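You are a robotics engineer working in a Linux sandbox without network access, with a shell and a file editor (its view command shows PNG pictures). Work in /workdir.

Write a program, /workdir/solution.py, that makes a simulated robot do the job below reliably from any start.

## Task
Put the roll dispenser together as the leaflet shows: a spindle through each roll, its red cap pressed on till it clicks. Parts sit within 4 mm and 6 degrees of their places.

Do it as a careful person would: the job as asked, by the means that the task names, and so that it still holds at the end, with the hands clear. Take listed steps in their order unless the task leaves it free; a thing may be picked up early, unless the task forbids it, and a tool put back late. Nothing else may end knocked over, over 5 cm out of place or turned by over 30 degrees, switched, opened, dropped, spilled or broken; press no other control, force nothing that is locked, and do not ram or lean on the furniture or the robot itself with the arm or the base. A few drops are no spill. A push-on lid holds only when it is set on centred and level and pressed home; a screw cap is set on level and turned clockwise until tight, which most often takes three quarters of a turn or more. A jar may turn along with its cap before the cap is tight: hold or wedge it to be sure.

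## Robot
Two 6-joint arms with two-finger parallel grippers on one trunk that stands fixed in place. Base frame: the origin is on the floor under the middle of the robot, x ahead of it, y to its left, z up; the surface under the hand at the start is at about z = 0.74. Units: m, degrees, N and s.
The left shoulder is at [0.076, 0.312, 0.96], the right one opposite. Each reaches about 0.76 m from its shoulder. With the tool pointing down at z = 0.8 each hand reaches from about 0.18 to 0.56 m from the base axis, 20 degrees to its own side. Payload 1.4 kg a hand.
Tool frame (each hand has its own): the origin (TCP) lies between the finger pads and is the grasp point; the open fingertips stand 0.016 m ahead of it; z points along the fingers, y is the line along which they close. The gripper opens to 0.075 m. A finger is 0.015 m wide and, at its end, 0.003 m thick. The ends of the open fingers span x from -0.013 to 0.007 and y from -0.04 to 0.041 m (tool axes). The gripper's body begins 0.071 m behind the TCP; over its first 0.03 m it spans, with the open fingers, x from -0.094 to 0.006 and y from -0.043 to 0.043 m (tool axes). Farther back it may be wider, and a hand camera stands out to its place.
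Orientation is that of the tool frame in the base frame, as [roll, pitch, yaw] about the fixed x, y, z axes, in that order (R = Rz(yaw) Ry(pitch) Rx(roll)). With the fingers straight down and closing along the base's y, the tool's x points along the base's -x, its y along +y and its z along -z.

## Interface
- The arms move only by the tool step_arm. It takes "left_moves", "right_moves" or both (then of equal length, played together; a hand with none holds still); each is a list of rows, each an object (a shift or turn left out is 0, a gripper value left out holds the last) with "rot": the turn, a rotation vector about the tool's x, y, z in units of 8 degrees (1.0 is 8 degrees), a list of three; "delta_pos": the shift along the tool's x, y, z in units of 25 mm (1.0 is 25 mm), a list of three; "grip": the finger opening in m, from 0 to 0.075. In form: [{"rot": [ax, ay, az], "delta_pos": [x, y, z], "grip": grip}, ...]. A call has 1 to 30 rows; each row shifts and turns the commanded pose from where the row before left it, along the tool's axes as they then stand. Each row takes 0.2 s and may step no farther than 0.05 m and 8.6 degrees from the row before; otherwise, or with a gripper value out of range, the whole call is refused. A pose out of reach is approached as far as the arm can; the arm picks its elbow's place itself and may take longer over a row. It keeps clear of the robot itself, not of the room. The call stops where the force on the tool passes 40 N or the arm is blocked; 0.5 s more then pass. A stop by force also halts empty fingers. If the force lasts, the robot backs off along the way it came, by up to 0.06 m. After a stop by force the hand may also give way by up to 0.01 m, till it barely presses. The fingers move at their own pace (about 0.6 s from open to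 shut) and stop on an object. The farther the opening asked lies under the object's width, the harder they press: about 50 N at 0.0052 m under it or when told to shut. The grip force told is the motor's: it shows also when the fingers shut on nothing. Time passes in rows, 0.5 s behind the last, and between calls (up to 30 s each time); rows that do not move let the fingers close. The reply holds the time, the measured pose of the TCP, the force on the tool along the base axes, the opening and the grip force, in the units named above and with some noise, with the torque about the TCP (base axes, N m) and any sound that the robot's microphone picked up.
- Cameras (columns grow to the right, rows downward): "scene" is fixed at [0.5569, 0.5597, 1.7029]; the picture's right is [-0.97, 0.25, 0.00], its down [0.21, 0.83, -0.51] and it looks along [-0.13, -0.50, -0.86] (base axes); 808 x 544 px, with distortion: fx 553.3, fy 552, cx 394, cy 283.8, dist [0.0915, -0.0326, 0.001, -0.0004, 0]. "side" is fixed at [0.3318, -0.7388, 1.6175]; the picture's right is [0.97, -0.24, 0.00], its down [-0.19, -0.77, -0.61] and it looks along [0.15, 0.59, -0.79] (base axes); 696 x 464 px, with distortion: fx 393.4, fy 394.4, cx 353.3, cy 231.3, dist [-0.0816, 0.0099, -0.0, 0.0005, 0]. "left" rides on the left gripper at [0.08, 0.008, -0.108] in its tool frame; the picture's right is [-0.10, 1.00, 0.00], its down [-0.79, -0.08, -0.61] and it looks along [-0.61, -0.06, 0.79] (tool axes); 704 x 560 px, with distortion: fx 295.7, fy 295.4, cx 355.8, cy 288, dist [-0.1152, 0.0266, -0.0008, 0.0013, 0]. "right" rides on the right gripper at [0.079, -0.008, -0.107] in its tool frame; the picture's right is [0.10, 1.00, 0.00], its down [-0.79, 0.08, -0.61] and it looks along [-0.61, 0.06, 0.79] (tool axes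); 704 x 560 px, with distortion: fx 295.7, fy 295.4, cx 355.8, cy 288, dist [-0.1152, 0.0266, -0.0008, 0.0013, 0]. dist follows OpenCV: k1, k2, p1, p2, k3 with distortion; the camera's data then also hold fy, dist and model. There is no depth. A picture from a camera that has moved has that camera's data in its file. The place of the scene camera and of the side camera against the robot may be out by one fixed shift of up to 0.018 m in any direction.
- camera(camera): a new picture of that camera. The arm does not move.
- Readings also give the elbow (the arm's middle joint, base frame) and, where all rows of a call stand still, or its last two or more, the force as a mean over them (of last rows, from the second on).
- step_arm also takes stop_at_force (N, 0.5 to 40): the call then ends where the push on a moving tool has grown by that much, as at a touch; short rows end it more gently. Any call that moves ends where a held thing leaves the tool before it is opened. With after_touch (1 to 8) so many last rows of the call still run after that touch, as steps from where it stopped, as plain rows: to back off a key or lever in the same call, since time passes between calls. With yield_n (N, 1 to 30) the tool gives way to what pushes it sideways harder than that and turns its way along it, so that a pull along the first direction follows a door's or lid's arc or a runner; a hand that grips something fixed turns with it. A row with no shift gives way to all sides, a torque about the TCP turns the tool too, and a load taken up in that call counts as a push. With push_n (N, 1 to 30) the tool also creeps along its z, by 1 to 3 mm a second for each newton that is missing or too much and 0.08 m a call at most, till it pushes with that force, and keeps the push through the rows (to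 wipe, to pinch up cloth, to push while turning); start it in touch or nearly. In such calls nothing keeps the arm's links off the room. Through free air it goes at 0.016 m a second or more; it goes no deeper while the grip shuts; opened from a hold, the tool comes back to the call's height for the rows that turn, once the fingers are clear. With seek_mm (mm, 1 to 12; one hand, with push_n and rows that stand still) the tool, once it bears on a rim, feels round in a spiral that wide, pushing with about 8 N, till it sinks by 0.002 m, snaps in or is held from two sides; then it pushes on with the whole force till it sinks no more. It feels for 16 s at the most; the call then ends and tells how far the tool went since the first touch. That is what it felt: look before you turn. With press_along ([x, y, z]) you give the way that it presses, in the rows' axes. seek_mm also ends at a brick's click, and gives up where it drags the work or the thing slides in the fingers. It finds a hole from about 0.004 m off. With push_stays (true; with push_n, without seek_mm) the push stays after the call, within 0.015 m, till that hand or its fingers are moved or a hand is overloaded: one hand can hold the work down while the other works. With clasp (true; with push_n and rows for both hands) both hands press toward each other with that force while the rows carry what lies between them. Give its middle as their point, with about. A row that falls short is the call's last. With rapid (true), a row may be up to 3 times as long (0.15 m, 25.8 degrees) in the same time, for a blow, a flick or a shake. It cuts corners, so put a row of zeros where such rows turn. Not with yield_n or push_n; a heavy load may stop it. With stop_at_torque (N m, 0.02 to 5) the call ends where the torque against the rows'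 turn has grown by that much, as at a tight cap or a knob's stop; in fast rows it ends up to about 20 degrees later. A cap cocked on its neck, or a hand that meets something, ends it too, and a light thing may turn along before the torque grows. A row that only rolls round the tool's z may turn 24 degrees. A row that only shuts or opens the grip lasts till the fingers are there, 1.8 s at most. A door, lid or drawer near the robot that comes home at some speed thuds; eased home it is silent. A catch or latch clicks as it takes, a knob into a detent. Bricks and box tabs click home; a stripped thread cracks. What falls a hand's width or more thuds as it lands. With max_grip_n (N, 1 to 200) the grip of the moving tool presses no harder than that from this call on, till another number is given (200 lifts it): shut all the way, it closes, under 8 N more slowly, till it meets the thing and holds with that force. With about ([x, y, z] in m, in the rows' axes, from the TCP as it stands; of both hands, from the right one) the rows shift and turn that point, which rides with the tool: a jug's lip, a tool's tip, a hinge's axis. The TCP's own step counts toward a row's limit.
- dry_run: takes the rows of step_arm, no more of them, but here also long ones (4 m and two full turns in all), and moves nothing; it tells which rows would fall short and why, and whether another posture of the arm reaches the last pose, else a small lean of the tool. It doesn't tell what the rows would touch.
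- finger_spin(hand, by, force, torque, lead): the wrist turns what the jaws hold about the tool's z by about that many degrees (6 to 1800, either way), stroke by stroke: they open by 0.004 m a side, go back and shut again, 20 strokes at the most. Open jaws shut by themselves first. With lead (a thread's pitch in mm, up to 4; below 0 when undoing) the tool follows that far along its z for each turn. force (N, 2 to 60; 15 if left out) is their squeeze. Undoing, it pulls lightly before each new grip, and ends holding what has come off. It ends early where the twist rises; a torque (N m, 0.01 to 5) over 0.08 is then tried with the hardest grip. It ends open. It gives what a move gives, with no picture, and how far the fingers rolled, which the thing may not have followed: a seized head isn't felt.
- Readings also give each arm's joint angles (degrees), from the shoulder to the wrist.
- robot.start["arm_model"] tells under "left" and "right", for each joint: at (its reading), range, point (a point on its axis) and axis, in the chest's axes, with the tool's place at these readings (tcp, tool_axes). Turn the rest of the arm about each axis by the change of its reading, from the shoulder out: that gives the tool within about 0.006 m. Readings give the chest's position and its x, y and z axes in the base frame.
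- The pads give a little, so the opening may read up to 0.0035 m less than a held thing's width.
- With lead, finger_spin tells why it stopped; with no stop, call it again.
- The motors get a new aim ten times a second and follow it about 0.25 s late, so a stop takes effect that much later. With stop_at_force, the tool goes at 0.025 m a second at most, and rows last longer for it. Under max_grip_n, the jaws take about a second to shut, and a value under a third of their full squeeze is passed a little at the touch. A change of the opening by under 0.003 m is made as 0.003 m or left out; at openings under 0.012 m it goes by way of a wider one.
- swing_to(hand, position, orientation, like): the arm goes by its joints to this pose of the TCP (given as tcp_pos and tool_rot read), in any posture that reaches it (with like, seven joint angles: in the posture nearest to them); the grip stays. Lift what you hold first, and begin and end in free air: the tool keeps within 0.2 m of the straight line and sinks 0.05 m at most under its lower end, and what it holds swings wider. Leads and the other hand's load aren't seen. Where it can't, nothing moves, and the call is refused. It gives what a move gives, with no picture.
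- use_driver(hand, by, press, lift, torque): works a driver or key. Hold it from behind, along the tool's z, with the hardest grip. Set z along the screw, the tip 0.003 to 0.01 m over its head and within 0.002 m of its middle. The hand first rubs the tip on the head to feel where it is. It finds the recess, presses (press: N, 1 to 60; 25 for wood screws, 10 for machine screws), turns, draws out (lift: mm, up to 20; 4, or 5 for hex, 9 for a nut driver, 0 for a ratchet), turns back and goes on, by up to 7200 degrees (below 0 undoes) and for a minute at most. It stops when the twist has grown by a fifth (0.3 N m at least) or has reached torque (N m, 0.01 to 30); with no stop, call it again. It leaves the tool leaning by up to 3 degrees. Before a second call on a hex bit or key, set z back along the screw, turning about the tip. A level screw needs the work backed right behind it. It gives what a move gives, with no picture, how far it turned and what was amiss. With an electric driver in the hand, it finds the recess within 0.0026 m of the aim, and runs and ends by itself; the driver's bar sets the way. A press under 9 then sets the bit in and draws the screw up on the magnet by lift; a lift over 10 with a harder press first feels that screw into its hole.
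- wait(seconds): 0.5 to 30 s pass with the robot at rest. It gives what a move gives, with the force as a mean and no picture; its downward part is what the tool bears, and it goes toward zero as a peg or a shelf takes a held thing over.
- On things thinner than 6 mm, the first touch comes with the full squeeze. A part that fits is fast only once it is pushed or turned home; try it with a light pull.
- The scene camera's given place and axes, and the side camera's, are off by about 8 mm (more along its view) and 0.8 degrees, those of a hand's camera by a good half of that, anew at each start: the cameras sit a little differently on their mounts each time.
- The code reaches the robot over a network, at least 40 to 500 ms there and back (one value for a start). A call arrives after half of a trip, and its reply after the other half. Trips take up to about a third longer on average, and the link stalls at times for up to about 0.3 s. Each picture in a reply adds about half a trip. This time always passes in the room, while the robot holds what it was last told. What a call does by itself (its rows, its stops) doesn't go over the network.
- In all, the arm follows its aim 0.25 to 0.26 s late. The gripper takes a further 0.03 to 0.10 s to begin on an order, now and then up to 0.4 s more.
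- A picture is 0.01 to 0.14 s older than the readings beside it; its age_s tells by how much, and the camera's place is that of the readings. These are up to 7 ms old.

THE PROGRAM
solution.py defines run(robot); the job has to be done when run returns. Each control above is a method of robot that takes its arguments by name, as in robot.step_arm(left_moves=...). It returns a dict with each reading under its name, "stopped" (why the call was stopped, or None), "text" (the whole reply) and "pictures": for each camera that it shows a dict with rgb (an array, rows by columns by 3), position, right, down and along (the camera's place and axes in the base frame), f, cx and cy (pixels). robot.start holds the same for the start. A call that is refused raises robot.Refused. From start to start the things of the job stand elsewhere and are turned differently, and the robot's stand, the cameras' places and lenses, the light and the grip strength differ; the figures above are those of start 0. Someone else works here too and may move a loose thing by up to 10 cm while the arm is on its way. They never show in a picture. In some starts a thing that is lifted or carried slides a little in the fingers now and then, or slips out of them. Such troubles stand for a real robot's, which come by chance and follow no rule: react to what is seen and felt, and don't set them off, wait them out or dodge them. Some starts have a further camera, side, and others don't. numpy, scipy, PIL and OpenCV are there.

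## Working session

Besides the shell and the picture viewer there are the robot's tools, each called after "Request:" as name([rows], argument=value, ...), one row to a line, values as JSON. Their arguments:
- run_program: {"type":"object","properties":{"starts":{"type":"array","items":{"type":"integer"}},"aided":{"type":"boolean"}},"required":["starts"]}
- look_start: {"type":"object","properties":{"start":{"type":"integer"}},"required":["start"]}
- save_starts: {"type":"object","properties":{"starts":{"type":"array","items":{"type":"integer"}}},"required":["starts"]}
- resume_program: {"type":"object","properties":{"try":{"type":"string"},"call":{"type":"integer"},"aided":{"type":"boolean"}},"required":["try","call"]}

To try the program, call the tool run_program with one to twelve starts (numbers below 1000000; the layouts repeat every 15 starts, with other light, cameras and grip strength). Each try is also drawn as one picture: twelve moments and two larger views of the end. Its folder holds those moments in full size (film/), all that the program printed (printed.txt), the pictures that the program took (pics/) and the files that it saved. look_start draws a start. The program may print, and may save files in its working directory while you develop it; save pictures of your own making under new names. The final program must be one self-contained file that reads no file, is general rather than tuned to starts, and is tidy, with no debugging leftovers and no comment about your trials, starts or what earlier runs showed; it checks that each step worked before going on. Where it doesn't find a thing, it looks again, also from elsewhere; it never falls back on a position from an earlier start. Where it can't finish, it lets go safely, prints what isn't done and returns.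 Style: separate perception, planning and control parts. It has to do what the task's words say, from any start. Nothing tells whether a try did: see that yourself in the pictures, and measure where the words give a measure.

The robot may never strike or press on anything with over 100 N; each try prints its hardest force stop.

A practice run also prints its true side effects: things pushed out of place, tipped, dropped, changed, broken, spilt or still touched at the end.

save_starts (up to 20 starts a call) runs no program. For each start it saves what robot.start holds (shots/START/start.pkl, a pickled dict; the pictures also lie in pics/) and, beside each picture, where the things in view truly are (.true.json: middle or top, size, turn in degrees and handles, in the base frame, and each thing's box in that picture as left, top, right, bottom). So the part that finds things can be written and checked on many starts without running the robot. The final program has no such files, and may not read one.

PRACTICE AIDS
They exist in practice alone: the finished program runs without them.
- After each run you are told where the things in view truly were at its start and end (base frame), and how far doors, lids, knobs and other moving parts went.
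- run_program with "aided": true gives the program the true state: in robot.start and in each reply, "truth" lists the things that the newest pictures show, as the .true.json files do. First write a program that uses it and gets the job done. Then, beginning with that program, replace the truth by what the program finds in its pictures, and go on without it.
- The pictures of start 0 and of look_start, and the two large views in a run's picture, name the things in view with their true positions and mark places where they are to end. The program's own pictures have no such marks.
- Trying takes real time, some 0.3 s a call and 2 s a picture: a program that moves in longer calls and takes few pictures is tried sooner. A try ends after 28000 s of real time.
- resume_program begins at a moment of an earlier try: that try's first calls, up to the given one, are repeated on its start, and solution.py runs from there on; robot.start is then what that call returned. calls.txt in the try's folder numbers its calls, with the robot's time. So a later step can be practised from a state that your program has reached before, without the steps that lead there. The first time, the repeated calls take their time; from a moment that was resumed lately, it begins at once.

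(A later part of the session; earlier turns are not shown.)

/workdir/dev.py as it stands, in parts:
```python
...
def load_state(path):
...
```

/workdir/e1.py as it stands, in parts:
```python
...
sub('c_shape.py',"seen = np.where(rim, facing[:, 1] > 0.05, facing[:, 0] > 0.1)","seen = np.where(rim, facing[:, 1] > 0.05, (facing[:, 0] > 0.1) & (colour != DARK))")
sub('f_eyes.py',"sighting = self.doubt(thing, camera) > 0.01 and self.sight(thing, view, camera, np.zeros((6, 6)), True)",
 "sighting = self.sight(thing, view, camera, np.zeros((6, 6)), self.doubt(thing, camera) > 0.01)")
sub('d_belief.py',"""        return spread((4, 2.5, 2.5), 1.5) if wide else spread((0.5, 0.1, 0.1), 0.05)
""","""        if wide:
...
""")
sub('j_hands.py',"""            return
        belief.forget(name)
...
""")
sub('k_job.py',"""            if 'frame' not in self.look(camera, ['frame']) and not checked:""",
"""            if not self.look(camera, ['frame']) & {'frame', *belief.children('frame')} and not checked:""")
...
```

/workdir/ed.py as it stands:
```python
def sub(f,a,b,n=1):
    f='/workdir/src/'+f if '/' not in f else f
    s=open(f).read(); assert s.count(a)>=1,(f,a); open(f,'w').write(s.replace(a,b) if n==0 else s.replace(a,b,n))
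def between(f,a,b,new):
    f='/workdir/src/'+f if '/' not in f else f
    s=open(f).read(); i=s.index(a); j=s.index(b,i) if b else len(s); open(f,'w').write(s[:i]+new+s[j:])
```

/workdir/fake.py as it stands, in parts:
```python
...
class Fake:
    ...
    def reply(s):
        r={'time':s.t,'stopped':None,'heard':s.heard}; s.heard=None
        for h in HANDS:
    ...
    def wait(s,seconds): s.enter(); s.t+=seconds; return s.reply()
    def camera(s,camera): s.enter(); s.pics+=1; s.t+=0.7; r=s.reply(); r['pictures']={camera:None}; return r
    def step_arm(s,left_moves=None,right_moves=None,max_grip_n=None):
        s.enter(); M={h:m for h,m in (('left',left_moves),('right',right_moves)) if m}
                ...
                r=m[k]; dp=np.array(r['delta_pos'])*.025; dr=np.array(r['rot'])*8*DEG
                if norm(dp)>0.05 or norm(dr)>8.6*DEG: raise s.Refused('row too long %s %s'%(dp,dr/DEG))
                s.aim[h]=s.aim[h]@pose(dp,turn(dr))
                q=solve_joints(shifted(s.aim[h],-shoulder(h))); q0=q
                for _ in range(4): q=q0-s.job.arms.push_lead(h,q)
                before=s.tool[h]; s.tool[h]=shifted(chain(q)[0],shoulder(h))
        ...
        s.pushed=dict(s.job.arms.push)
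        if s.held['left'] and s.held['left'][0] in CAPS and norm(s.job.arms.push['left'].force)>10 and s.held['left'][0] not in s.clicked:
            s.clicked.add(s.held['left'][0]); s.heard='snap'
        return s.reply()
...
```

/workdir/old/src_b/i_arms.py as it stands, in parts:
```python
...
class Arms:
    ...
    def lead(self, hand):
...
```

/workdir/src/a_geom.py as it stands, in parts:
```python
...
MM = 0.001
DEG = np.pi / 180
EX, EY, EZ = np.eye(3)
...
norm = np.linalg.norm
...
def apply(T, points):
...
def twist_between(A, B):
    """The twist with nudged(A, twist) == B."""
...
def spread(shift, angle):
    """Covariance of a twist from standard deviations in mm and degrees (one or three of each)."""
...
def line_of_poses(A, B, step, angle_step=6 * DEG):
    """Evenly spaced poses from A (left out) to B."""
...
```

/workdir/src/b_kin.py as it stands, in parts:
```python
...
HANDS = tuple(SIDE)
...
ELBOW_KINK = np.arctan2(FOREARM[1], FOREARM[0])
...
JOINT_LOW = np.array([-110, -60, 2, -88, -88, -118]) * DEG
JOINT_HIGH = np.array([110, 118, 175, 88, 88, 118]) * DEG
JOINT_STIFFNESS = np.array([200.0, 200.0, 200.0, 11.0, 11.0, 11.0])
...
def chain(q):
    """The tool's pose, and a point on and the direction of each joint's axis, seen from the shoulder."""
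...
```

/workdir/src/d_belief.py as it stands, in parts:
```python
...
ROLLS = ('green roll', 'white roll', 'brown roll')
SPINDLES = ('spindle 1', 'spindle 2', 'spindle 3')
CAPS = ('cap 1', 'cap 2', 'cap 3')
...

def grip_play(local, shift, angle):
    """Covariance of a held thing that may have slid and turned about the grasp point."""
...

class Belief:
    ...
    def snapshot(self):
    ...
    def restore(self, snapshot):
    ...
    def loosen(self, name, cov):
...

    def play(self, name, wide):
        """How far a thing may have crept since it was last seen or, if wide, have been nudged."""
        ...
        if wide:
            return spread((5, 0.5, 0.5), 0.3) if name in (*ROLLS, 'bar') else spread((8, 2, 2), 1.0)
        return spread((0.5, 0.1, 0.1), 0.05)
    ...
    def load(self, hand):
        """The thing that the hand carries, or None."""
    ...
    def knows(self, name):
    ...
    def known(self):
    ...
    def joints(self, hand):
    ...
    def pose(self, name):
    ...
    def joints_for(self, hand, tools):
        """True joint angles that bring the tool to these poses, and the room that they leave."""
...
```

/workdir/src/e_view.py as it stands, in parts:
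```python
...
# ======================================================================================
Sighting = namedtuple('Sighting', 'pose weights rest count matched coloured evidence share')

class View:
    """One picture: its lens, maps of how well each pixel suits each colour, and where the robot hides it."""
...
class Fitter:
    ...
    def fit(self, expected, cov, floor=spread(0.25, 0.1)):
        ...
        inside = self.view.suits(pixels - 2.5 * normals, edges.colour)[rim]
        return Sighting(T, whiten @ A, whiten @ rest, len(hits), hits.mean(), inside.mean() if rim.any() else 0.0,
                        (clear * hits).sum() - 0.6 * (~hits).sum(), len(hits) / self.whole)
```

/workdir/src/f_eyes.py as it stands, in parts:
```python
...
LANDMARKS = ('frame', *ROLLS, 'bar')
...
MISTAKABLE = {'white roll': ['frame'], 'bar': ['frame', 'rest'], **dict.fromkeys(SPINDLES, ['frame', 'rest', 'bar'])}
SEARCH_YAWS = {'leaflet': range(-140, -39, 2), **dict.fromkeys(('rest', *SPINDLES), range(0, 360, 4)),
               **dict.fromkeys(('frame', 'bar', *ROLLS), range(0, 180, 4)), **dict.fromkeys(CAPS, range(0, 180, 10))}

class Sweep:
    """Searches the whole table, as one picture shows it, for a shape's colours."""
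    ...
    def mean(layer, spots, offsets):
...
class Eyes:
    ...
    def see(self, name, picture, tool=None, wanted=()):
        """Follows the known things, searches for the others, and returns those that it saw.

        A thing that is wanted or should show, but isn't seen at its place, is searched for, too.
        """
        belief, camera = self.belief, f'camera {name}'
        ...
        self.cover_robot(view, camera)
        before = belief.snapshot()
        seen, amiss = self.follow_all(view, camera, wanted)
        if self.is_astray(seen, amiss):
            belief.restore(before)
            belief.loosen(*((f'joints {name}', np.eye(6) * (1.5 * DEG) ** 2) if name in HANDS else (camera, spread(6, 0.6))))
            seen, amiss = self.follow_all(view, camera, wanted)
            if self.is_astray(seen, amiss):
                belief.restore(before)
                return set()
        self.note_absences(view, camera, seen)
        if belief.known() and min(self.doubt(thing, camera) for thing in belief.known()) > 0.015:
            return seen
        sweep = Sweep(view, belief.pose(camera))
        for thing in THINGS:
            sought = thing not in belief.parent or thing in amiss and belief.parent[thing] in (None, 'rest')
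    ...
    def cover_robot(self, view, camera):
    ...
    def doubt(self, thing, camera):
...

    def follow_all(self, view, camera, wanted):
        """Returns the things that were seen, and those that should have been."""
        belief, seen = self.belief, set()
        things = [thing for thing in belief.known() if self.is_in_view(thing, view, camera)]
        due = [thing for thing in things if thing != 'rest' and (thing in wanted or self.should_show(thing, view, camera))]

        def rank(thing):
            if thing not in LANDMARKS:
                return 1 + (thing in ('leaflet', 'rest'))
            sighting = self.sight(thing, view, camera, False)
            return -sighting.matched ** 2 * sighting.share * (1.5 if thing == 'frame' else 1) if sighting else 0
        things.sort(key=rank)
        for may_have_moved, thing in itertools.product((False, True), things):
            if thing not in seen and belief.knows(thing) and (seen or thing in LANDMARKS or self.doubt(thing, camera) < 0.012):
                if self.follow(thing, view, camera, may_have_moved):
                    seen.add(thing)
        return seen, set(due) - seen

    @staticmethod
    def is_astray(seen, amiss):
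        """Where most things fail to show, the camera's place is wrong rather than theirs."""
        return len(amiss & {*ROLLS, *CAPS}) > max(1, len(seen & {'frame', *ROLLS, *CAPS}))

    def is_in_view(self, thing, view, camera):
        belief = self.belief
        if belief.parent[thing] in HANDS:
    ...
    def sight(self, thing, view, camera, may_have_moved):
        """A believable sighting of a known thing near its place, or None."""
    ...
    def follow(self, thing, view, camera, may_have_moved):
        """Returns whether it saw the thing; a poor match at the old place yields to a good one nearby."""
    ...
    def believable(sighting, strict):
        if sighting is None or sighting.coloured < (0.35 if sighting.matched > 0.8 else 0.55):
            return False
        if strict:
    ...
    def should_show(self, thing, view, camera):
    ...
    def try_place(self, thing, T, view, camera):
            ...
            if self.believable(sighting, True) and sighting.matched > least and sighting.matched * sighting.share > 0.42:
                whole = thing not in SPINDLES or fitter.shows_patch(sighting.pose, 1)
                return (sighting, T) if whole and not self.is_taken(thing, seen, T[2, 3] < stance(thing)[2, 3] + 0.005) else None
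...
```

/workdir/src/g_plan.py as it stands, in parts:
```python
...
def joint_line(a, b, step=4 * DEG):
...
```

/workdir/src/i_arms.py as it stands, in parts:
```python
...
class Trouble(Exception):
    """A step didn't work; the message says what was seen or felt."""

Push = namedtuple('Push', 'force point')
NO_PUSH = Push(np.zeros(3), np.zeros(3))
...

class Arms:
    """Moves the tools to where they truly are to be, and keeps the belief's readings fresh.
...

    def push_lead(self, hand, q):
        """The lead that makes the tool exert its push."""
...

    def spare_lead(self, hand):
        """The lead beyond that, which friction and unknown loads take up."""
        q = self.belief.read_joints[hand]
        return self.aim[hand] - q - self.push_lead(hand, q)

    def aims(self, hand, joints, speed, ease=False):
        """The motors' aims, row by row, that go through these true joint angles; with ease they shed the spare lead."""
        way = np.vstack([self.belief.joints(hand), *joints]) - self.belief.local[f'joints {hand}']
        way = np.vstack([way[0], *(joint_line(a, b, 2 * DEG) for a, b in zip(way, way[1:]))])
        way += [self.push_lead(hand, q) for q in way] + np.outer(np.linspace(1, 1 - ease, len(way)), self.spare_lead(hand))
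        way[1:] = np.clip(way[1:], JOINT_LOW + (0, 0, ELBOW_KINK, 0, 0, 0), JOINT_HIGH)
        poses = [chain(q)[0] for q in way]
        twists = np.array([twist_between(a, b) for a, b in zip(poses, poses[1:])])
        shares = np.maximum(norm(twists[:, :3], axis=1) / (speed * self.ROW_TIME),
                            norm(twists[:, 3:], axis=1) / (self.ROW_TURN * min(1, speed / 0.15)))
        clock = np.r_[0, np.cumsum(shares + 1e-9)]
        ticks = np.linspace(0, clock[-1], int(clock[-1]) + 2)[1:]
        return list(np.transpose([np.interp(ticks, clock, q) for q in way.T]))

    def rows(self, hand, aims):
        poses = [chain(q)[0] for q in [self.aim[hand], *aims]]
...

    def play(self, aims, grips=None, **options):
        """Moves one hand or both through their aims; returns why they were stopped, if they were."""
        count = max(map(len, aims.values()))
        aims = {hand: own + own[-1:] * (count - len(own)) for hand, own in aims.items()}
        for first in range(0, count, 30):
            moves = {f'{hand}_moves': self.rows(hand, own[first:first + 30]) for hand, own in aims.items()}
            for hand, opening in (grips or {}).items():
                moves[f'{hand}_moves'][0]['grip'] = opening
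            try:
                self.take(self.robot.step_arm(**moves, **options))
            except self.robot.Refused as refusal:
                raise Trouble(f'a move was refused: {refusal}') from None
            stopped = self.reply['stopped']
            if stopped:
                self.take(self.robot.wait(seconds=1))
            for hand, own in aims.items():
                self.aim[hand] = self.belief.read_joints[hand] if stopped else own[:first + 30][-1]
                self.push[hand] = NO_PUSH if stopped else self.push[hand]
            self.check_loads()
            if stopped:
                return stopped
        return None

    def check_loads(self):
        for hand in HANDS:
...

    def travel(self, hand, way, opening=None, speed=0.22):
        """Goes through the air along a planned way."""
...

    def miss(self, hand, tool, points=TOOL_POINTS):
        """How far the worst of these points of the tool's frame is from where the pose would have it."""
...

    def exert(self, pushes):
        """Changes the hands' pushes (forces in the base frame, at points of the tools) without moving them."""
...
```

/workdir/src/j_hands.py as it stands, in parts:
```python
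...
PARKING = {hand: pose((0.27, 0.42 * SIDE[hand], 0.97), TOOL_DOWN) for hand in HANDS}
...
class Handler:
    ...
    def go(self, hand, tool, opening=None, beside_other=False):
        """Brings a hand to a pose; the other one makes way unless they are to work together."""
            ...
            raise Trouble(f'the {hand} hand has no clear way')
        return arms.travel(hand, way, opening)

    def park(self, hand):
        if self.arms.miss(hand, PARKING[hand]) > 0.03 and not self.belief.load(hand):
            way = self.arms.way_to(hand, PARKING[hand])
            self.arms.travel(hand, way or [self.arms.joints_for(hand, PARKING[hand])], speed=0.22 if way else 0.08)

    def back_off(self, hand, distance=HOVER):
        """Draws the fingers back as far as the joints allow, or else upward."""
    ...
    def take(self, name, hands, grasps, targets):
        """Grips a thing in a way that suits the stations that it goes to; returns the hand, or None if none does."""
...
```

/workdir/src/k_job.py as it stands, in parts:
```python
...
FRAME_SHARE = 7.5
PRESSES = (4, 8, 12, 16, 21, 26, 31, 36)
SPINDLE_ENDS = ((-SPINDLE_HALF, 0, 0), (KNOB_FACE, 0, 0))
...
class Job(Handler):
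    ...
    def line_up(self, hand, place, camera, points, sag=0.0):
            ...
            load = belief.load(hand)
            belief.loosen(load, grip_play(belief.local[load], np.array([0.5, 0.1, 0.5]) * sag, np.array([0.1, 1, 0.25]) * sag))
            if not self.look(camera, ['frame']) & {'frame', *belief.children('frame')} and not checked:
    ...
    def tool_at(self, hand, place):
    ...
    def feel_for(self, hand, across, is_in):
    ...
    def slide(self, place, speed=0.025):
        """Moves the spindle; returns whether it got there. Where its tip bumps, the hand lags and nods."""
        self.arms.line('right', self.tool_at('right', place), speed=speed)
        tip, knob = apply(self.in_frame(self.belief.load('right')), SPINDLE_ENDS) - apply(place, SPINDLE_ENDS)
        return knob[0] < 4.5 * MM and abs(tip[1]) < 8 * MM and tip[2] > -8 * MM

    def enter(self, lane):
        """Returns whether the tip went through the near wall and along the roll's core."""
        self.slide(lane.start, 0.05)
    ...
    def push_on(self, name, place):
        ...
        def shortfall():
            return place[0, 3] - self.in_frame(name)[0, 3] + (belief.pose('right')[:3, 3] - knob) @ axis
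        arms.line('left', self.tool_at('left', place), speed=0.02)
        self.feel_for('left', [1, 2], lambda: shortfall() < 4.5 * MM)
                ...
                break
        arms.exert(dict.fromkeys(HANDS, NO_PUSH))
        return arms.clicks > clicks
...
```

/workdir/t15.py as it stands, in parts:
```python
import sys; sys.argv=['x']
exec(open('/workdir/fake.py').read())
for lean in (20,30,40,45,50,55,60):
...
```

```bash
cd /workdir && python3 - <<'E'
from ed import *
sub('e_view.py',"'pose weights rest count matched coloured evidence share')","'pose weights rest count matched coloured evidence share ends')")
sub('e_view.py',"""        return Sighting(T, whiten @ A, whiten @ rest, len(hits), hits.mean(), inside.mean() if rim.any() else 0.0,
                        (clear * hits).sum() - 0.6 * (~hits).sum(), len(hits) / self.whole)""",
"""        across = rim & (np.abs(J[:, :3] @ T[:3, 0]) > 0.35 * scale)
        return Sighting(T, whiten @ A, whiten @ rest, len(hits), hits.mean(), inside.mean() if rim.any() else 0.0,
                        (clear * hits).sum() - 0.6 * (~hits).sum(), len(hits) / self.whole,
                        (hits[across].mean() if across.any() else 1.0, across.sum()))""")
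E
cat > t36.py <<'E'
from dev import *
import re
rows=[]
rng=np.random.default_rng(0)
for run in sys.argv[2:]:
    d=glob.glob(f'runs/{run}*')[0]
    f=open(d+'/log.pkl','rb'); k=-1; n=0
    while 1:
        try: name,kw,r=pickle.load(f); k+=1
        except Exception: break
        if name!='camera': continue
        n+=1
        if n%int(sys.argv[1]): continue
        B,E=load_state(f'{d}/pre{k}.pkl'); wanted=pickle.load(open(f'{d}/pre{k}.pkl','rb'))[-1]
        cam=kw['camera']; p=r['pictures'][cam]
        seen=E.see(cam,p,None,wanted); camera='camera '+cam
        view=View(p,E.table_tone[cam]); E.cover_robot(view,camera)
        for t in seen & {*SPINDLES,*ROLLS,'bar'}:
            keep=B.local[t]
            for off in (0,rng.choice([-1,1])*rng.uniform(.008,.03)):
                B.local[t]=keep@pose(EX*off); s=E.sight(t,view,camera,False)
                if s is not None: rows.append((run,k,cam,t,str(B.parent[t]),off,s.matched,*s.ends))
            B.local[t]=keep
pickle.dump(rows,open('ends_%s.pkl'%sys.argv[2],'wb'))
E
export OMP_NUM_THREADS=1; (python3 t36.py 1 012_start32 012_start36 & python3 t36.py 1 012_start33 012_start35; wait)
cat > t37.py <<'E'
import pickle,glob,numpy as np
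R=sum([pickle.load(open(f,'rb')) for f in glob.glob('ends_*.pkl')],[])
for kind in ('spindle','roll','bar'):
  for held in (0,1):
    for cams in (('left','right'),('scene','side')):
      for bad in (0,1):
        x=[r for r in R if kind in r[3] and (r[4] in('left','right'))==held and r[2] in cams and (r[5]!=0)==bad]
        e=np.array([r[7] for r in x if r[8]>=8])
        if len(e): print(kind,'held' if held else '',cams[0],'BAD' if bad else 'good',len(x),len(e),np.percentile(e,[1,5,10,25,50,75,90,95]).round(2))
E
python3 t37.py
```

```text
spindle  left good 269 251 [0.45 0.54 0.58 0.74 0.91 1.   1.   1.  ]
spindle  left BAD 75 65 [0.   0.   0.01 0.16 0.38 0.56 0.77 0.8 ]
spindle  scene good 60 58 [0.54 0.63 0.72 0.81 0.9  0.98 1.   1.  ]
spindle  scene BAD 40 40 [0.09 0.15 0.18 0.24 0.37 0.45 0.89 0.95]
spindle held left good 31 30 [0.27 0.68 0.7  0.88 0.94 0.99 1.   1.  ]
spindle held left BAD 28 26 [0.   0.   0.03 0.26 0.34 0.57 0.84 0.9 ]
roll  left good 518 471 [0.67 0.79 0.85 0.93 1.   1.   1.   1.  ]
roll  left BAD 232 213 [0.   0.   0.07 0.15 0.23 0.31 0.36 0.4 ]
roll  scene good 80 80 [0.68 0.7  0.72 0.8  0.88 0.93 0.97 0.98]
roll  scene BAD 44 43 [0.13 0.23 0.24 0.31 0.39 0.48 0.58 0.62]
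roll held left good 15 15 [0.93 0.95 0.96 0.98 0.99 1.   1.   1.  ]
roll held left BAD 10 10 [0.14 0.16 0.18 0.21 0.23 0.28 0.31 0.37]
bar  left good 105 92 [0.64 0.67 0.72 0.92 1.   1.   1.   1.  ]
bar  left BAD 98 88 [0.   0.   0.   0.06 0.17 0.27 0.39 0.45]
bar  scene good 29 28 [0.75 0.76 0.8  0.85 0.91 1.   1.   1.  ]
bar  scene BAD 27 26 [0.01 0.05 0.09 0.14 0.34 0.4  0.48 0.54]
bar held left good 14 13 [0.59 0.62 0.64 0.65 0.79 1.   1.   1.  ]
bar held left BAD 13 10 [0.   0.   0.   0.   0.   0.15 0.27 0.27]
```

```bash
cd /workdir && python3 - <<'E'
from ed import *
sub('e_view.py',"""        across = rim & (np.abs(J[:, :3] @ T[:3, 0]) > 0.35 * scale)
        return Sighting(T, whiten @ A, whiten @ rest, len(hits), hits.mean(), inside.mean() if rim.any() else 0.0,
                        (clear * hits).sum() - 0.6 * (~hits).sum(), len(hits) / self.whole,
                        (hits[across].mean() if across.any() else 1.0, across.sum()))""",
"""        ends = hits[rim & (np.abs(J[:, :3] @ T[:3, 0]) > 0.35 * scale)]
        return Sighting(T, whiten @ A, whiten @ rest, len(hits), hits.mean(), inside.mean() if rim.any() else 0.0,
                        (clear * hits).sum() - 0.6 * (~hits).sum(), len(hits) / self.whole,
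                        ends.mean() if len(ends) >= 8 else 1.0)""")
sub('e_view.py',"Sighting = namedtuple(","""# A fitted pose with its weights and what is left of its error; how many edge points were sought, the parts of them
# that matched and that have the right colour, the evidence in all, the part of the shape in view, and the match at
# the edges that run across its length.
Sighting = namedtuple(""")
sub('f_eyes.py',"""        if sighting is None or sighting.coloured < (0.35 if sighting.matched > 0.8 else 0.55):
            return False""","""        if sighting is None or sighting.coloured < (0.35 if sighting.matched > 0.8 else 0.55) or sighting.ends < 0.46:
            return False""")
sub('f_eyes.py',"whole = thing not in SPINDLES or fitter","whole = thing not in ('rest', *SPINDLES) or fitter")
sub('d_belief.py',"""            return spread((5, 0.5, 0.5), 0.3) if name in (*ROLLS, 'bar') else spread((8, 2, 2), 1.0)""",
"""            return spread((5, 0.5, 0.5), 0.3) if name in (*ROLLS, 'bar') else spread((10, 2, 2), 1.0)""")
sub('k_job.py',"np.array([0.5, 0.1, 0.5]) * sag","np.array([1, 0.1, 0.5]) * sag")

between('i_arms.py','Push = namedtuple','class Arms','''class Crowded(Trouble):
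    """The robot kept a hand short of its aim, as it does to keep the arms apart."""


Push = namedtuple('Push', 'force point')
NO_PUSH = Push(np.zeros(3), np.zeros(3))
TOOL_POINTS = ((0, 0, 0), (0.05, 0, 0), (0, 0.05, 0))


def lead_for(push, q):
    """The angles by which the motors have to lead the joints for the tool to exert a push."""
    T, points, axes = chain(q)
    return np.cross(axes, apply(T, push.point) - points) @ push.force / JOINT_STIFFNESS


def within_limits(q):
    return np.clip(q, JOINT_LOW + (0, 0, ELBOW_KINK, 0, 0, 0), JOINT_HIGH)


''')
between('i_arms.py','    def push_lead','    def rows','''    def spare_lead(self, hand):
        """The lead beyond what the hand's push takes, which friction and unknown loads take up."""
        q = self.belief.read_joints[hand]
        return self.aim[hand] - q - lead_for(self.push[hand], q)

    def aims(self, hand, joints, speed, ease=False):
        """The motors' aims, row by row, that go through these true joint angles; with ease they shed the spare lead."""
        way = np.vstack([self.belief.joints(hand), *joints]) - self.belief.local[f'joints {hand}']
        way = np.vstack([way[0], *(joint_line(a, b, 2 * DEG) for a, b in zip(way, way[1:]))])
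        way += [lead_for(self.push[hand], q) for q in way] + np.outer(np.linspace(1, 1 - ease, len(way)), self.spare_lead(hand))
        way[1:] = within_limits(way[1:])
        poses = [chain(q)[0] for q in way]
        twists = np.array([twist_between(a, b) for a, b in zip(poses, poses[1:])])
        turns = np.maximum(norm(twists[:, 3:], axis=1), 0.9 * np.abs(np.diff(way, axis=0)).max(1))
        shares = np.maximum(norm(twists[:, :3], axis=1) / (speed * self.ROW_TIME), turns / (self.ROW_TURN * min(1, speed / 0.15)))
        clock = np.r_[0, np.cumsum(shares + 1e-9)]
        ticks = np.linspace(0, clock[-1], int(clock[-1]) + 2)[1:]
        return list(np.transpose([np.interp(ticks, clock, q) for q in way.T]))

''')
between('i_arms.py','    def play','    def check_loads','''    def play(self, aims, grips=None, **options):
        """Moves the hands through rows of aims of one length; returns the trouble that cut this short, if any."""
        for first in range(0, len(next(iter(aims.values()))), 30):
            moves = {f'{hand}_moves': self.rows(hand, own[first:first + 30]) for hand, own in aims.items()}
            for hand, opening in (grips or {}).items():
                moves[f'{hand}_moves'][0]['grip'] = opening
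            try:
                self.take(self.robot.step_arm(**moves, **options))
            except self.robot.Refused as refusal:
                raise Trouble(f'a move was refused: {refusal}') from None
            stopped, short = self.reply['stopped'], [hand for hand in aims if f'{hand} hand out of reach' in self.reply['text']]
            if stopped:
                self.push.update(dict.fromkeys(aims, NO_PUSH))
                self.take(self.robot.wait(seconds=1))
            for hand, own in aims.items():
                q = self.belief.read_joints[hand]
                self.aim[hand] = q + lead_for(self.push[hand], q) if stopped or hand in short else own[:first + 30][-1]
            self.check_loads()
            if stopped or short:
                return Trouble(f'a move was {stopped}') if stopped else Crowded(f'the {short[0]} hand was kept short')
        return None

''')
between('i_arms.py','    def travel','    def miss','''    def travel(self, hand, way, opening=None, speed=0.19):
        """Goes through the air along a planned way."""
        empty = not self.belief.load(hand)
        trouble = self.play({hand: self.aims(hand, way, speed, empty)}, None if opening is None else {hand: opening})
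        if trouble and self.miss(hand, self.belief.tool_at(hand, way[-1])) > 0.025:
            raise trouble
        if empty and np.abs(self.spare_lead(hand)).max() > 1.2 * DEG:
            self.aim[hand] = self.belief.read_joints[hand]

    def line(self, hand, *tools, speed=0.08, ease=False):
        """Goes along straight lines through the poses."""
        corners = [self.belief.pose(hand), *tools]
        poses = [T for a, b in zip(corners, corners[1:]) for T in line_of_poses(a, b, 0.01)]
        trouble = self.play({hand: self.aims(hand, self.joints_for(hand, poses), speed, ease)})
        if trouble and not (isinstance(trouble, Crowded) and self.miss(hand, tools[-1]) < 3 * MM):
            raise trouble

''')
between('i_arms.py','    def exert','    def grip','''    def aim_for(self, hand, push):
        q = self.belief.read_joints[hand]
        return within_limits(q + self.spare_lead(hand) + lead_for(push, q))

    def can_keep(self, pushes):
        """Whether the aims stay so near to the tools that the robot doesn't take the arms for blocked."""
        return all(norm((chain(self.aim_for(hand, push))[0] - chain(self.belief.read_joints[hand])[0])[:3, 3]) < 0.092
                   for hand, push in pushes.items())

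    def exert(self, pushes, sharply=False):
        """Changes the hands' pushes (forces in the base frame, at points of the tools) without moving them."""
        goals = {hand: self.aim_for(hand, push) for hand, push in pushes.items()}
        count = int(max(norm(goals[hand] - self.aim[hand]) for hand in goals) / ((23 if sharply else 2.5) * DEG)) + 1
        self.push.update(pushes)
        return self.play({hand: list(np.linspace(self.aim[hand], goals[hand], count + 1)[1:]) for hand in goals}, rapid=sharply)

''')
sub('j_hands.py',"speed=0.22 if way else 0.08","speed=0.19 if way else 0.08")
sub('j_hands.py',"""        return arms.travel(hand, way, opening)
""","""        try:
            return arms.travel(hand, way, opening)
        except Crowded:
            if beside_other or arms.miss(other, PARKING[other]) < 0.03:
                raise
            self.park(other)
            return self.go(hand, tool, opening, beside_other=True)
""")
sub('k_job.py',"PRESSES = (4, 8, 12, 16, 21, 26, 31, 36)","PRESSES, HARDEST_PRESS = (4, 8, 12, 16, 19, 22, 25, 28), 40")
sub('k_job.py',"""        self.arms.line('right', self.tool_at('right', place), speed=speed)
        tip, knob""","""        try:
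            self.arms.line('right', self.tool_at('right', place), speed=speed)
        except Crowded:
            self.park('left')
            self.arms.line('right', self.tool_at('right', place), speed=speed)
        tip, knob""")
between('k_job.py',"        arms.line('left', self.tool_at('left', place), speed=0.02)","        arms.exert(dict.fromkeys(HANDS, NO_PUSH))","""
        def pushes(force):
            return {'left': Push(axis * force, belief.local[name][:3, 3]), 'right': Push(-axis * force, np.zeros(3))}
        arms.line('left', self.tool_at('left', place), speed=0.02)
        self.feel_for('left', [1, 2], lambda: shortfall() < 4.5 * MM)
        if shortfall() > 6.5 * MM:
            return False
        for force in [force for force in PRESSES if arms.can_keep(pushes(force))] + [HARDEST_PRESS]:
            if arms.clicks > clicks or arms.exert(pushes(force), sharply=force == HARDEST_PRESS):
                break
""")
sub('/workdir/fake.py',"max_grip_n=None):","max_grip_n=None,rapid=False):")
sub('/workdir/fake.py',"if norm(dp)>0.05 or norm(dr)>8.6*DEG:","if norm(dp)>0.05*(1+2*rapid) or norm(dr)>8.6*DEG*(1+2*rapid):")
sub('/workdir/fake.py',"'stopped':None,","'stopped':None,'text':'',")
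sub('/workdir/fake.py',"s.job.arms.push_lead(h,q)","lead_for(s.job.arms.push[h],q)")
sub('/workdir/fake.py',"norm(s.job.arms.push['left'].force)>10","norm(s.job.arms.push['left'].force)>(10,30)[len(s.clicked)==1]")
E
grep -n "push_lead" src/*.py; grep -n "    def push_on" -A22 src/k_job.py
export OMP_NUM_THREADS=1; (python3 t24.py 1 012_start32 012_start36 012_start30 > a.txt & python3 t24.py 1 012_start33 012_start35 > b.txt; wait); cat a.txt b.txt | cut -c1-150
```

```text
393:    def push_on(self, name, place):
394-        """Slides the cap onto the tip and presses ever harder; returns whether it clicked."""
395-        belief, arms = self.belief, self.arms
396-        clicks, knob, axis = arms.clicks, belief.pose('right')[:3, 3], belief.pose('frame')[:3, 0]
397-
398-        def shortfall():
399-            return place[0, 3] - self.in_frame(name)[0, 3] + (belief.pose('right')[:3, 3] - knob) @ axis
400-
401-        def pushes(force):
402-            return {'left': Push(axis * force, belief.local[name][:3, 3]), 'right': Push(-axis * force, np.zeros(3))}
403-        arms.line('left', self.tool_at('left', place), speed=0.02)
404-        self.feel_for('left', [1, 2], lambda: shortfall() < 4.5 * MM)
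405-        if shortfall() > 6.5 * MM:
406-            return False
407-        for force in [force for force in PRESSES if arms.can_keep(pushes(force))] + [HARDEST_PRESS]:
408-            if arms.clicks > clicks or arms.exert(pushes(force), sharply=force == HARDEST_PRESS):
409-                break
410-        arms.exert(dict.fromkeys(HANDS, NO_PUSH))
411-        return arms.clicks > clicks
412-
413-    # ---- the guide bar ----
414-    def fit_bar(self):
415-        belief, arms = self.belief, self.arms
012_start32 34 right +  -  lost  ['brown 23'] 1.5s
012_start32 183 left +  -  lost  ['s3 6'] 1.6s
012_start36 10 left +  - {'s1'} lost   3.7s
012_start30 13 left +  - {'s3'} lost   1.4s
012_start30 18 right +  - {'s3'} lost   1.5s
012_start30 94 right +  - {'rest'} lost   0.8s
012_start30 124 right +  -  lost  ['brown 5'] 1.4s
012_start30 195 left +  -  lost  ['green 6'] 1.3s
012_start30 206 left +  -  lost  ['s3 20'] 1.6s
012_start30 212 left +  -  lost  ['s2 5'] 1.2s
012_start30 220 right +  - {'bar'} lost   1.4s
012_start30 228 scene +  -  lost  ['s3 20'] 1.3s
012_start30 229 side +  -  lost  ['s3 14'] 1.1s
012_start30 244 right +  - {'bar'} lost   0.5s
012_start30 252 left +  -  lost  ['s2 6', 's3 6'] 1.3s
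012_start30 256 left +  -  lost  ['s3 7'] 1.5s
012_start30 259 left +  -  lost  ['s3 8'] 1.3s
012_start30 288 right + {'s3'} -  lost  ['s3 17'] 0.6s
012_start30 303 left +  -  lost  ['s3 11'] 1.4s
012_start30 320 left +  -  lost  ['s3 13'] 1.3s
012_start30 331 left +  - {'rest'} lost   1.6s
012_start30 333 left +  -  lost  ['rest 9'] 1.5s
012_start30 338 left +  -  lost  ['rest 9', 's3 13'] 1.4s
012_start30 341 left +  -  lost  ['s3 15'] 1.3s
012_start30 363 left +  -  lost  ['s3 10'] 1.1s
012_start30 387 right +  -  lost  ['white 6', 's3 6'] 1.1s
012_start30 403 right +  - {'s1', 'rest', 'white'} lost   1.8s
216 looks 1.6501491014604215 rss MB 154.768
012_start33 198 right +  - {'rest'} lost   0.8s
012_start33 208 left +  -  lost  ['s2 9'] 1.8s
012_start33 233 right +  - {'rest'} lost   2.0s
012_start33 379 right +  -  lost  ['bar 6'] 1.8s
012_start35 54 left +  -  lost  ['green 8'] 1.9s
012_start35 179 left +  - {'s3'} lost   1.8s
012_start35 241 left +  - {'s2'} lost   1.6s
012_start35 290 left +  -  lost  ['frame 11', 'green 11', 'white 11', 'brown 11', 's1 11', 's2 11', 's3 11', 'c2 11', 'c3 11'] 2.5s
012_start35 299 right + {'s1', 'brown', 's3'} -  lost  ['frame 5', 'green 5', 'white 5', 'brown 8', 's1 5', 's2 5', 's3 6'] 2.5s
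012_start35 381 right +  - {'s3'} lost   1.1s
144 looks 1.6492629564470715 rss MB 154.672
```

```bash
cd /workdir && grep -n "^  28[0-9]\|^28[0-9]\|^  29[0-9]\|^29[0-9]\|^  30[0-3]\|^30[0-3]\|====" runs/012_start35/trace.txt | awk -F: '$1>285 && $1<325' | cut -c1-260; python3 rl.py 012_start35 290 | cut -c1-150
```

```text
297:  280 t510 press_cap>push_on>exert L n2 at[362 -46 784] F[-2  3  0] w26.9 lead[0 0 1 0 1 0] push4 on frame [-124.9   15.8   36.7] [57.3 -0.4  1.1]  
298:  280 t510 press_cap>push_on>exert R n2 at[ 392 -308  780] F[ 0 -4 -1] w26.6 lead[ 0  0  0  0 -1  0] push4   
299:  281 t512 press_cap>push_on>exert L n2 at[361 -48 785] F[-4 12  0] w26.9 lead[0 0 1 0 1 0] push8 on frame [-123.1   15.3   38.2] [57.3 -0.6  1.3]  
300:  281 t512 press_cap>push_on>exert R n2 at[ 392 -308  779] F[-1 -8  1] w26.6 lead[ 0  0  0  0 -1  0] push8   
301:  282 t513 press_cap>push_on>exert L n2 at[361 -50 786] F[ 0 11  0] w26.9 lead[0 0 1 1 1 0] push12 on frame [-121.1   14.9   38.7] [57.3 -0.6  1.4]  snap
302:  282 t513 press_cap>push_on>exert R n2 at[ 392 -306  780] F[  3 -16   2] w26.6 lead[ 0  0  0  0 -1  0] push12   snap
303:  283 t515 press_cap>push_on>exert L n6 at[363 -45 783] F[ 1 -3 -1] w26.9 lead[0 0 1 0 0 0] push0 on frame [-126.2   17.4   35.8] [57.3 -0.   0.8]  
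304:  283 t515 press_cap>push_on>exert R n4 at[ 392 -311  779] F[0 0 0] w26.6 lead[0 0 0 0 0 0] push0   
305:  284 t516 press_cap>let_go>grip L n1 at[363 -43 782] F[ 2 -1  0] w41.8 lead[0 0 1 0 0 0] push0   
306:  285 t518 let_go>back_off>line L n4 at[361  -4 832] F[ 2 -1 -1] w41.8 lead[ 0 -1  1  0  0  0] push0   
307:  286 t519 fit_cap>let_go>grip R n1 at[ 393 -310  779] F[ 1 -1 -1] w41.8 lead[0 0 0 0 0 0] push0   
308:  287 t520 let_go>back_off>line R n5 at[ 395 -338  835] F[0 1 0] w41.8 lead[ 0  0 -1  1  0  0] push0   
309:288 LOOK left by confirm 2.0s frame:6,-6,1/-1 green:5,-6,0/-1 white:5,-5,0/-1 brown:5,-4,0/-1 bar:-1,-10,0/-1 s1:6,-5,1/-1 c2:7,-6,-1/-1 c3:6,-4,-1/-1
310:==== fit_cap() after call 288 t520
311:  289 t525 approach>go>travel L n7 at[579 132 809] F[ 5  0 -1] w44.9 lead[ 0  0 -1  0  0 -1] push0   
312:290 LOOK left by approach 3.7s frame:-3,1,0/-1 brown:-3,3,0/-1 c2:-2,0,-4/-1 c3:-3,1,-2/-1 ['MISSED', 'cap 1']
313:291 LOOK scene by find 1.8s rest:1,-7,0/0 bar:-1,-10,0/-1 c1:10,-6,0/-1
314:  292 t533 take>close_in>line L n3 at[584 109 785] F[-6  1  0] w44.9 lead[ 0 -1  2 -1  0  0] push0   
315:  293 t534 close_in>settle>line L n1 at[582 111 782] F[-6  2  0] w44.9 lead[0 0 1 0 0 0] push0   
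316:  294 t535 take>close_in>line L n3 at[579  90 762] F[-2  1  1] w44.9 lead[ 0  0  0 -1  0  0] push0   
317:  295 t536 close_in>settle>line L n1 at[582  90 760] F[-2  1  0] w44.9 lead[ 0  0  1 -1  0  0] push0   
318:  296 t538 take>close_in>grip L n1 at[583  89 759] F[-4  0  0] w26.9 lead[0 0 0 0 0 0] push0   
319:  297 t540 fetch>lift>line L n5 at[580  91 813] F[ 6 -2 -1] w26.9 lead[ 0 -2  2 -1  0  0] push0   
320:  298 t541 approach>go>travel R n2 at[ 329 -338  837] F[ 3  0 -1] w44.6 lead[ 0 -1  0  1 -1  0] push0   
321:299 LOOK right by approach 2.3s frame:7,-5,0/-1 green:6,-5,-1/-1 white:6,-4,-1/-1 ['MISSED', 'spindle 1']
322:300 LOOK scene by find 1.5s frame:7,-4,0/-1 rest:1,-7,0/0 bar:-1,-10,0/-1 s2:6,-4,0/-1 s3:6,-5,0/-1 ['MISSED', 'spindle 1']
323:301 LOOK side by find 1.4s frame:6,-5,1/-1 rest:1,-7,0/0 green:6,-5,0/-1 white:5,-4,0/-1 brown:6,-3,0/-1 bar:-1,-10,0/-1 ['MISSED', 'spindle 1']
324:  302 t549 look_at>go>travel R n4 at[ 319 -354  866] F[-2  2  1] w74.6 lead[0 0 0 0 0 0] push0   
    frame left sd2.5 274 m0.54 c0.77 e56 sh0.34 surp 2.9 [ 362.77 -181.04  739.02] -83
    green roll left sd2.5 24 m0.75 c0.43 e14 sh0.08 surp 12.8 [ 437.11 -169.82  771.19] -83
    white roll left sd2.6 10 m0.80 c1.00 e7 sh0.04 surp 0.9 [ 377.74 -176.35  775.61] -83
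    brown roll left sd2.6 29 m0.86 c0.61 e23 sh0.09 surp 2.4 [ 318.97 -185.35  776.89] -83
    bar left sd4.3 80 m0.85 c0.97 e60 sh0.59 surp 25.8 [ 541.15 -814.61  737.94] 176
    bar left sd4.3 80 m0.85 c0.97 e60 sh0.59 surp 25.8 [ 541.15 -814.61  737.94] 176
    brown roll left sd2.6 29 m0.86 c0.61 e23 sh0.09 surp 2.4 [ 318.97 -185.35  776.89] -83
    frame left sd1.6 271 m0.49 c0.80 e31 sh0.33 surp 4.0 [ 362.21 -180.24  739.96] -83
    green roll left sd1.7 33 m0.58 c0.26 e9 sh0.11 surp 3.9 [ 437.97 -171.06  775.68] -83
    white roll left sd1.7 None   
    spindle 1 left sd1.8 30 m0.33 c1.00 e-2 sh0.14 surp 4.1 [ 319.19 -189.43  776.98] -83
    spindle 2 left sd2.2 None   
    spindle 3 left sd1.9 None   
    cap 1 left sd1.8 99 m0.10 c0.38 e-45 sh1.00 surp 3.0 [579.07  82.28 753.49] -97
    cap 2 left sd1.7 71 m0.31 c0.75 e-9 sh0.74 surp 5.8 [421.32 -44.41 775.54] -83
    cap 3 left sd2.0 88 m0.36 c0.48 e-5 sh1.00 surp 11.5 [360.89 -49.48 775.67] -83
    leaflet left sd3.1 40 m0.57 c0.96 e13 sh1.00 surp 5.7 [ 721.55 -400.82  739.88] -76
    rest left sd2.4 59 m0.51 c0.53 e10 sh0.55 surp 3.0 [ 410.92 -538.37  739.13] -114
    bar left sd11.8 84 m0.77 c0.51 e51 sh0.62 surp 13.3 [ 542.88 -824.61  754.76] 179
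    frame left sd17.0 516 m0.71 c0.82 e255 sh0.50 surp 178.6 [ 352.9  -173.99  739.63] -83
    green roll left sd5.6 15 m0.73 c0.96 e9 sh0.05 surp 18.0 [ 428.34 -156.79  774.48] -83
    white roll left sd5.6 10 m1.00 c0.94 e10 sh0.04 surp 4.9 [ 369.65 -168.06  774.47] -83
    spindle 1 left sd10.7 22 m0.82 c1.00 e13 sh0.10 surp 51.5 [ 313.05 -189.21  776.61] -84
    spindle 2 left sd10.7 None   
    spindle 3 left sd10.7 None   
    cap 1 left sd11.5 99 m0.51 c0.58 e20 sh1.00 surp 258.4 [570.7   93.91 752.13] -90
    cap 2 left sd10.7 73 m0.85 c0.95 e54 sh0.80 surp 10.4 [412.14 -40.64 771.83] -83
    cap 3 left sd10.7 76 m0.83 c0.88 e54 sh0.86 surp 2.3 [352.03 -48.26 773.54] -83
    rest left sd11.5 51 m0.49 c0.86 e9 sh0.51 surp 109.7 [ 406.88 -523.13  737.82] -107
    cap 1 left sd9.4 64 m0.33 c0.54 e-5 sh1.00 surp 7.0 [572.81  94.89 753.98] 105
    cap 1 left sd9.4 99 m0.53 c0.61 e23 sh1.00 surp 8.4 [569.95  94.01 752.37] -105
    cap 1 left sd9.4 99 m0.52 c0.56 e22 sh1.00 surp 3.3 [570.78  94.13 752.39] -89
    cap 1 left sd9.4 91 m0.35 c0.55 e-3 sh1.00 surp 5.7 [572.87  95.24 752.97] -76
    cap 1 left sd9.4 98 m0.53 c0.61 e24 sh1.00 surp 5.1 [569.97  93.51 752.15] -104
    cap 1 left sd9.4 64 m0.44 c0.54 e6 sh1.00 surp 6.2 [569.53  93.98 754.01] 73
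    cap 1 left sd9.4 63 m0.41 c0.58 e4 sh1.00 surp 3.0 [570.9   92.37 752.98] 91
{'cap 2', 'leaflet', 'cap 3', 'frame', 'brown roll'} 2.9
green roll [-0.32 77.13 35.07]
white roll [-2.06 16.63 34.92]
brown roll [ -1.06 -43.5   35.31]
spindle 1 [  4.8  -42.73  36.27]
spindle 2 [ 4.5  16.29 35.38]
spindle 3 [ 4.07 75.96 35.91]
cap 2 [-126.9    75.97   32.17]
cap 3 [-126.29   15.44   33.71]
```

View /workdir/v/a.png

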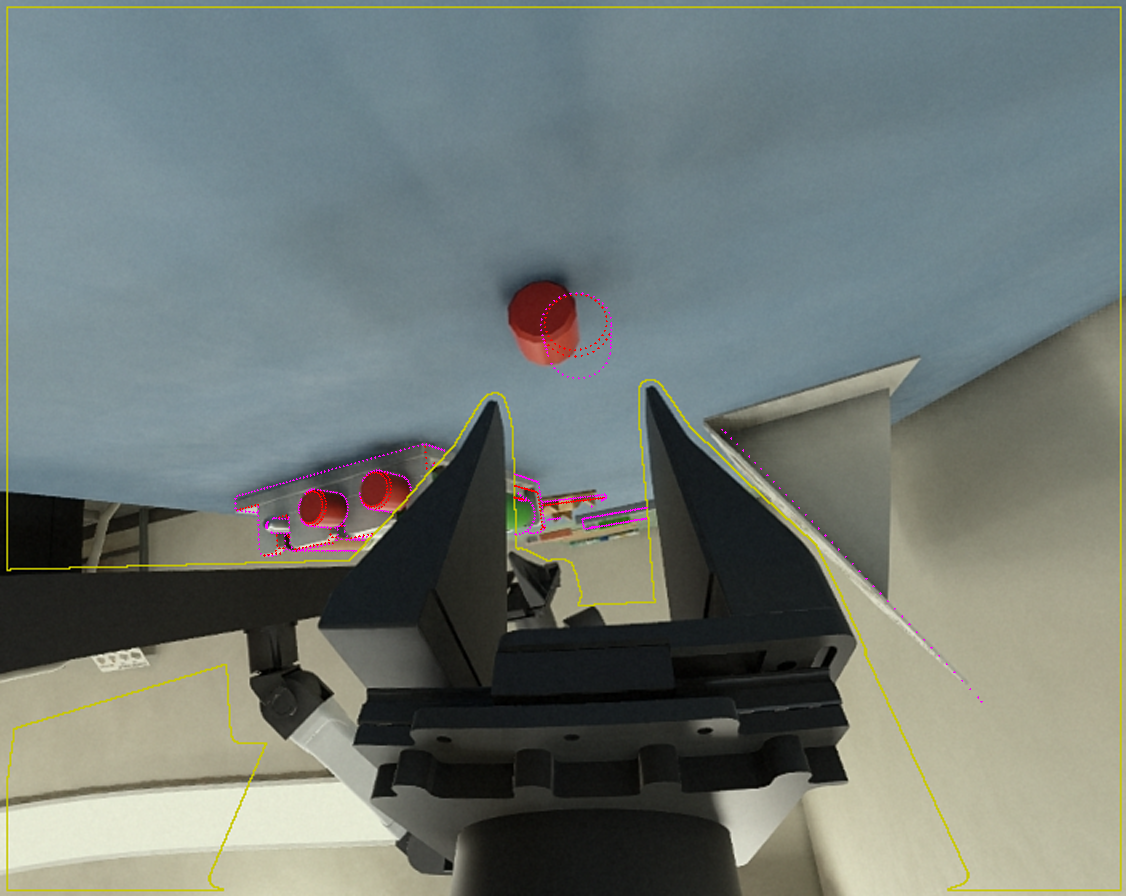

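```bash
cd /workdir && python3 - <<'E'
from ed import *
between('f_eyes.py',"        before = belief.snapshot()\n        seen, amiss","        self.note_absences","""        before = belief.snapshot()
        findings = self.follow_all(view, camera, wanted)
        if findings.amiss or findings.moved:
            belief.restore(before)
            belief.loosen(*((f'joints {name}', np.eye(6) * (1.5 * DEG) ** 2) if name in HANDS else (camera, spread(6, 0.6))))
            rival = self.follow_all(view, camera, wanted)
            if self.is_astray(findings) or len(rival.unmoved) >= len(findings.unmoved) + 2:
                findings = rival
        if self.is_astray(findings):
            belief.restore(before)
            return set()
        belief.restore(findings.outcome)
        seen, amiss = findings[:2]
""")
sub('f_eyes.py',"class Sweep:","""# What a picture shows: the things seen, those that should have been, which of those on the table
# lie where they were expected and which don't, and the belief that follows from it.
Findings = namedtuple('Findings', 'seen amiss unmoved moved outcome')


class Sweep:""")
sub('f_eyes.py',"""for 'CAPS""","""for 'CAPS""") if 0 else None
between('f_eyes.py',"    def follow_all","    def is_in_view",'''    def follow_all(self, view, camera, wanted):
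        belief, seen = self.belief, {}
        things = [thing for thing in belief.known() if self.is_in_view(thing, view, camera)]
        due = [thing for thing in things if thing != 'rest' and (thing in wanted or self.should_show(thing, view, camera))]

        def rank(thing):
            if thing not in LANDMARKS:
                return 1 + (thing in ('leaflet', 'rest'))
            sighting = self.sight(thing, view, camera, False)
            return -sighting.matched ** 2 * sighting.share * (1.5 if thing == 'frame' else 1) if sighting else 0
        things.sort(key=rank)
        for may_have_moved, thing in itertools.product((False, True), things):
            if thing not in seen and belief.knows(thing) and (seen or thing in LANDMARKS or self.doubt(thing, camera) < 0.012):
                if self.follow(thing, view, camera, may_have_moved):
                    seen[thing] = may_have_moved
        lying_ones = [thing for thing in seen if belief.parent[thing] is None and thing != 'leaflet']
        unmoved, moved = ([thing for thing in lying_ones if seen[thing] == flag] for flag in (False, True))
        return Findings(set(seen), set(due) - set(seen), unmoved, moved, belief.snapshot())

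    @staticmethod
    def is_astray(findings):
        """Where most things fail to show, the camera's place is wrong rather than theirs."""
        return len(findings.amiss & {*ROLLS, *CAPS}) > max(1, len(findings.seen & {'frame', *ROLLS, *CAPS}))

''')
sub('f_eyes.py',"""        A thing that is wanted or should show, but isn't seen at its place, is searched for, too.
""","""        Where things aren't at their places, it first tries whether a wrong place of the camera explains that.
        A thing that is wanted or should show, and still isn't seen, is searched for, too.
""")
E
sed -i 's/SEARCH_YAWS = /SEARCH_YAWS = /' src/f_eyes.py; sed -n 1,18p src/f_eyes.py; python3 rl.py 012_start35 290 frame,"cap 1" | cut -c1-150
export OMP_NUM_THREADS=1; (python3 t24.py 1 012_start32 012_start36 012_start30 > a2.txt & python3 t24.py 1 012_start33 012_start35 012_start40 > b2.txt; wait); cat a.txt b.txt | sed -E 's/ [0-9.]+s$//' > c1.txt;  cat a2.txt b2.txt | sed -E 's/ [0-9.]+s$//' | grep -v start40 > c2.txt; diff c1.txt c2.txt | cut -c1-160
```

```text
# ======================================================================================
# Perception: finding and following the things
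# ======================================================================================
# Things that look like no other, and so can show where a camera stands.
LANDMARKS = ('frame', *ROLLS, 'bar')
# Parts of these larger things can be taken for the thing, so they have to be found first.
MISTAKABLE = {'white roll': ['frame'], 'bar': ['frame', 'rest'], **dict.fromkeys(SPINDLES, ['frame', 'rest', 'bar'])}
SEARCH_YAWS = {'leaflet': range(-140, -39, 2), **dict.fromkeys(('rest', *SPINDLES), range(0, 360, 4)),
               **dict.fromkeys(('frame', 'bar', *ROLLS), range(0, 180, 4)), **dict.fromkeys(CAPS, range(0, 180, 10))}


# What a picture shows: the things seen, those that should have been, which of those on the table
# lie where they were expected and which don't, and the belief that follows from it.
Findings = namedtuple('Findings', 'seen amiss unmoved moved outcome')


class Sweep:
    """Searches the whole table, as one picture shows it, for a shape's colours."""
    frame left sd2.5 274 m0.54 c0.77 e56 sh0.34 surp 2.9 [ 362.77 -181.04  739.02] -83
    frame left sd1.6 271 m0.49 c0.80 e31 sh0.33 surp 4.0 [ 362.21 -180.24  739.96] -83
    cap 1 left sd1.8 99 m0.10 c0.38 e-45 sh1.00 surp 3.0 [579.07  82.28 753.49] -97
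    frame left sd17.0 516 m0.71 c0.82 e255 sh0.50 surp 178.6 [ 352.9  -173.99  739.63] -83
    cap 1 left sd11.5 99 m0.51 c0.58 e20 sh1.00 surp 258.4 [570.7   93.91 752.13] -90
    frame left sd26.5 214 m0.73 c0.93 e107 sh0.26 surp 1.2 [ 348.99 -177.16  740.49] -83
    frame left sd9.9 202 m0.72 c0.81 e98 sh0.23 surp 6.1 [ 365.99 -192.62  738.46] -83
    cap 1 left sd2.7 98 m0.28 c0.85 e-17 sh1.00 surp 35.6 [586.75  88.13 752.88] -97
    cap 1 left sd11.6 98 m0.39 c0.99 e2 sh1.00 surp 98.9 [588.11  99.98 755.85] -96
    cap 1 left sd9.5 71 m0.32 c0.99 e-6 sh1.00 surp 1.7 [589.28 100.02 753.53] 161
    cap 1 left sd9.5 99 m0.59 c0.99 e33 sh1.00 surp 19.5 [589.35 106.6  759.35] -95
    cap 1 left sd9.5 99 m0.48 c0.99 e17 sh1.00 surp 19.0 [589.   105.37 758.65] -95
    cap 1 left sd9.5 56 m0.43 c0.88 e3 sh1.00 surp 0.2 [591.01 104.65 754.  ] -4
    cap 1 left sd9.5 56 m0.39 c0.88 e0 sh1.00 surp 0.5 [590.99 105.06 754.2 ] -5
    cap 1 left sd9.5 62 m0.55 c0.99 e17 sh1.00 surp 2.1 [588.71  99.42 755.25] 78
    cap 1 left sd9.5 63 m0.56 c0.99 e18 sh1.00 surp 1.3 [588.7   99.5  755.32] 78
{'cap 2', 'frame', 'leaflet', 'bar', 'cap 3', 'spindle 1'} 4.2
green roll [-0.32 77.13 35.03]
white roll [-2.07 16.64 34.88]
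brown roll [ -1.27 -43.51  35.2 ]
spindle 1 [  5.15 -42.71  36.2 ]
spindle 2 [ 4.51 16.29 35.36]
spindle 3 [ 4.08 75.95 35.9 ]
cap 2 [-126.72   76.68   33.43]
cap 3 [-128.35   16.1    34.29]
27,28c27,28
< 012_start30 403 right +  - {'s1', 'rest', 'white'} lost  
< 216 looks 1.6501491014604215 rss MB 154.768
---
> 012_start30 403 right +  - {'white', 's1', 'rest'} lost  
> 216 looks 2.198379742878455 rss MB 154.1
36c36
< 012_start35 290 left +  -  lost  ['frame 11', 'green 11', 'white 11', 'brown 11', 's1 11', 's2 11', 's3 11', 'c2 11', 'c3 11']
---
> 012_start35 290 left + {'s1', 'bar'} - {'brown'} lost  
39c39
< 144 looks 1.6492629564470715 rss MB 154.672
---
> 187 looks 2.4330184816676663 rss MB 155.56
```

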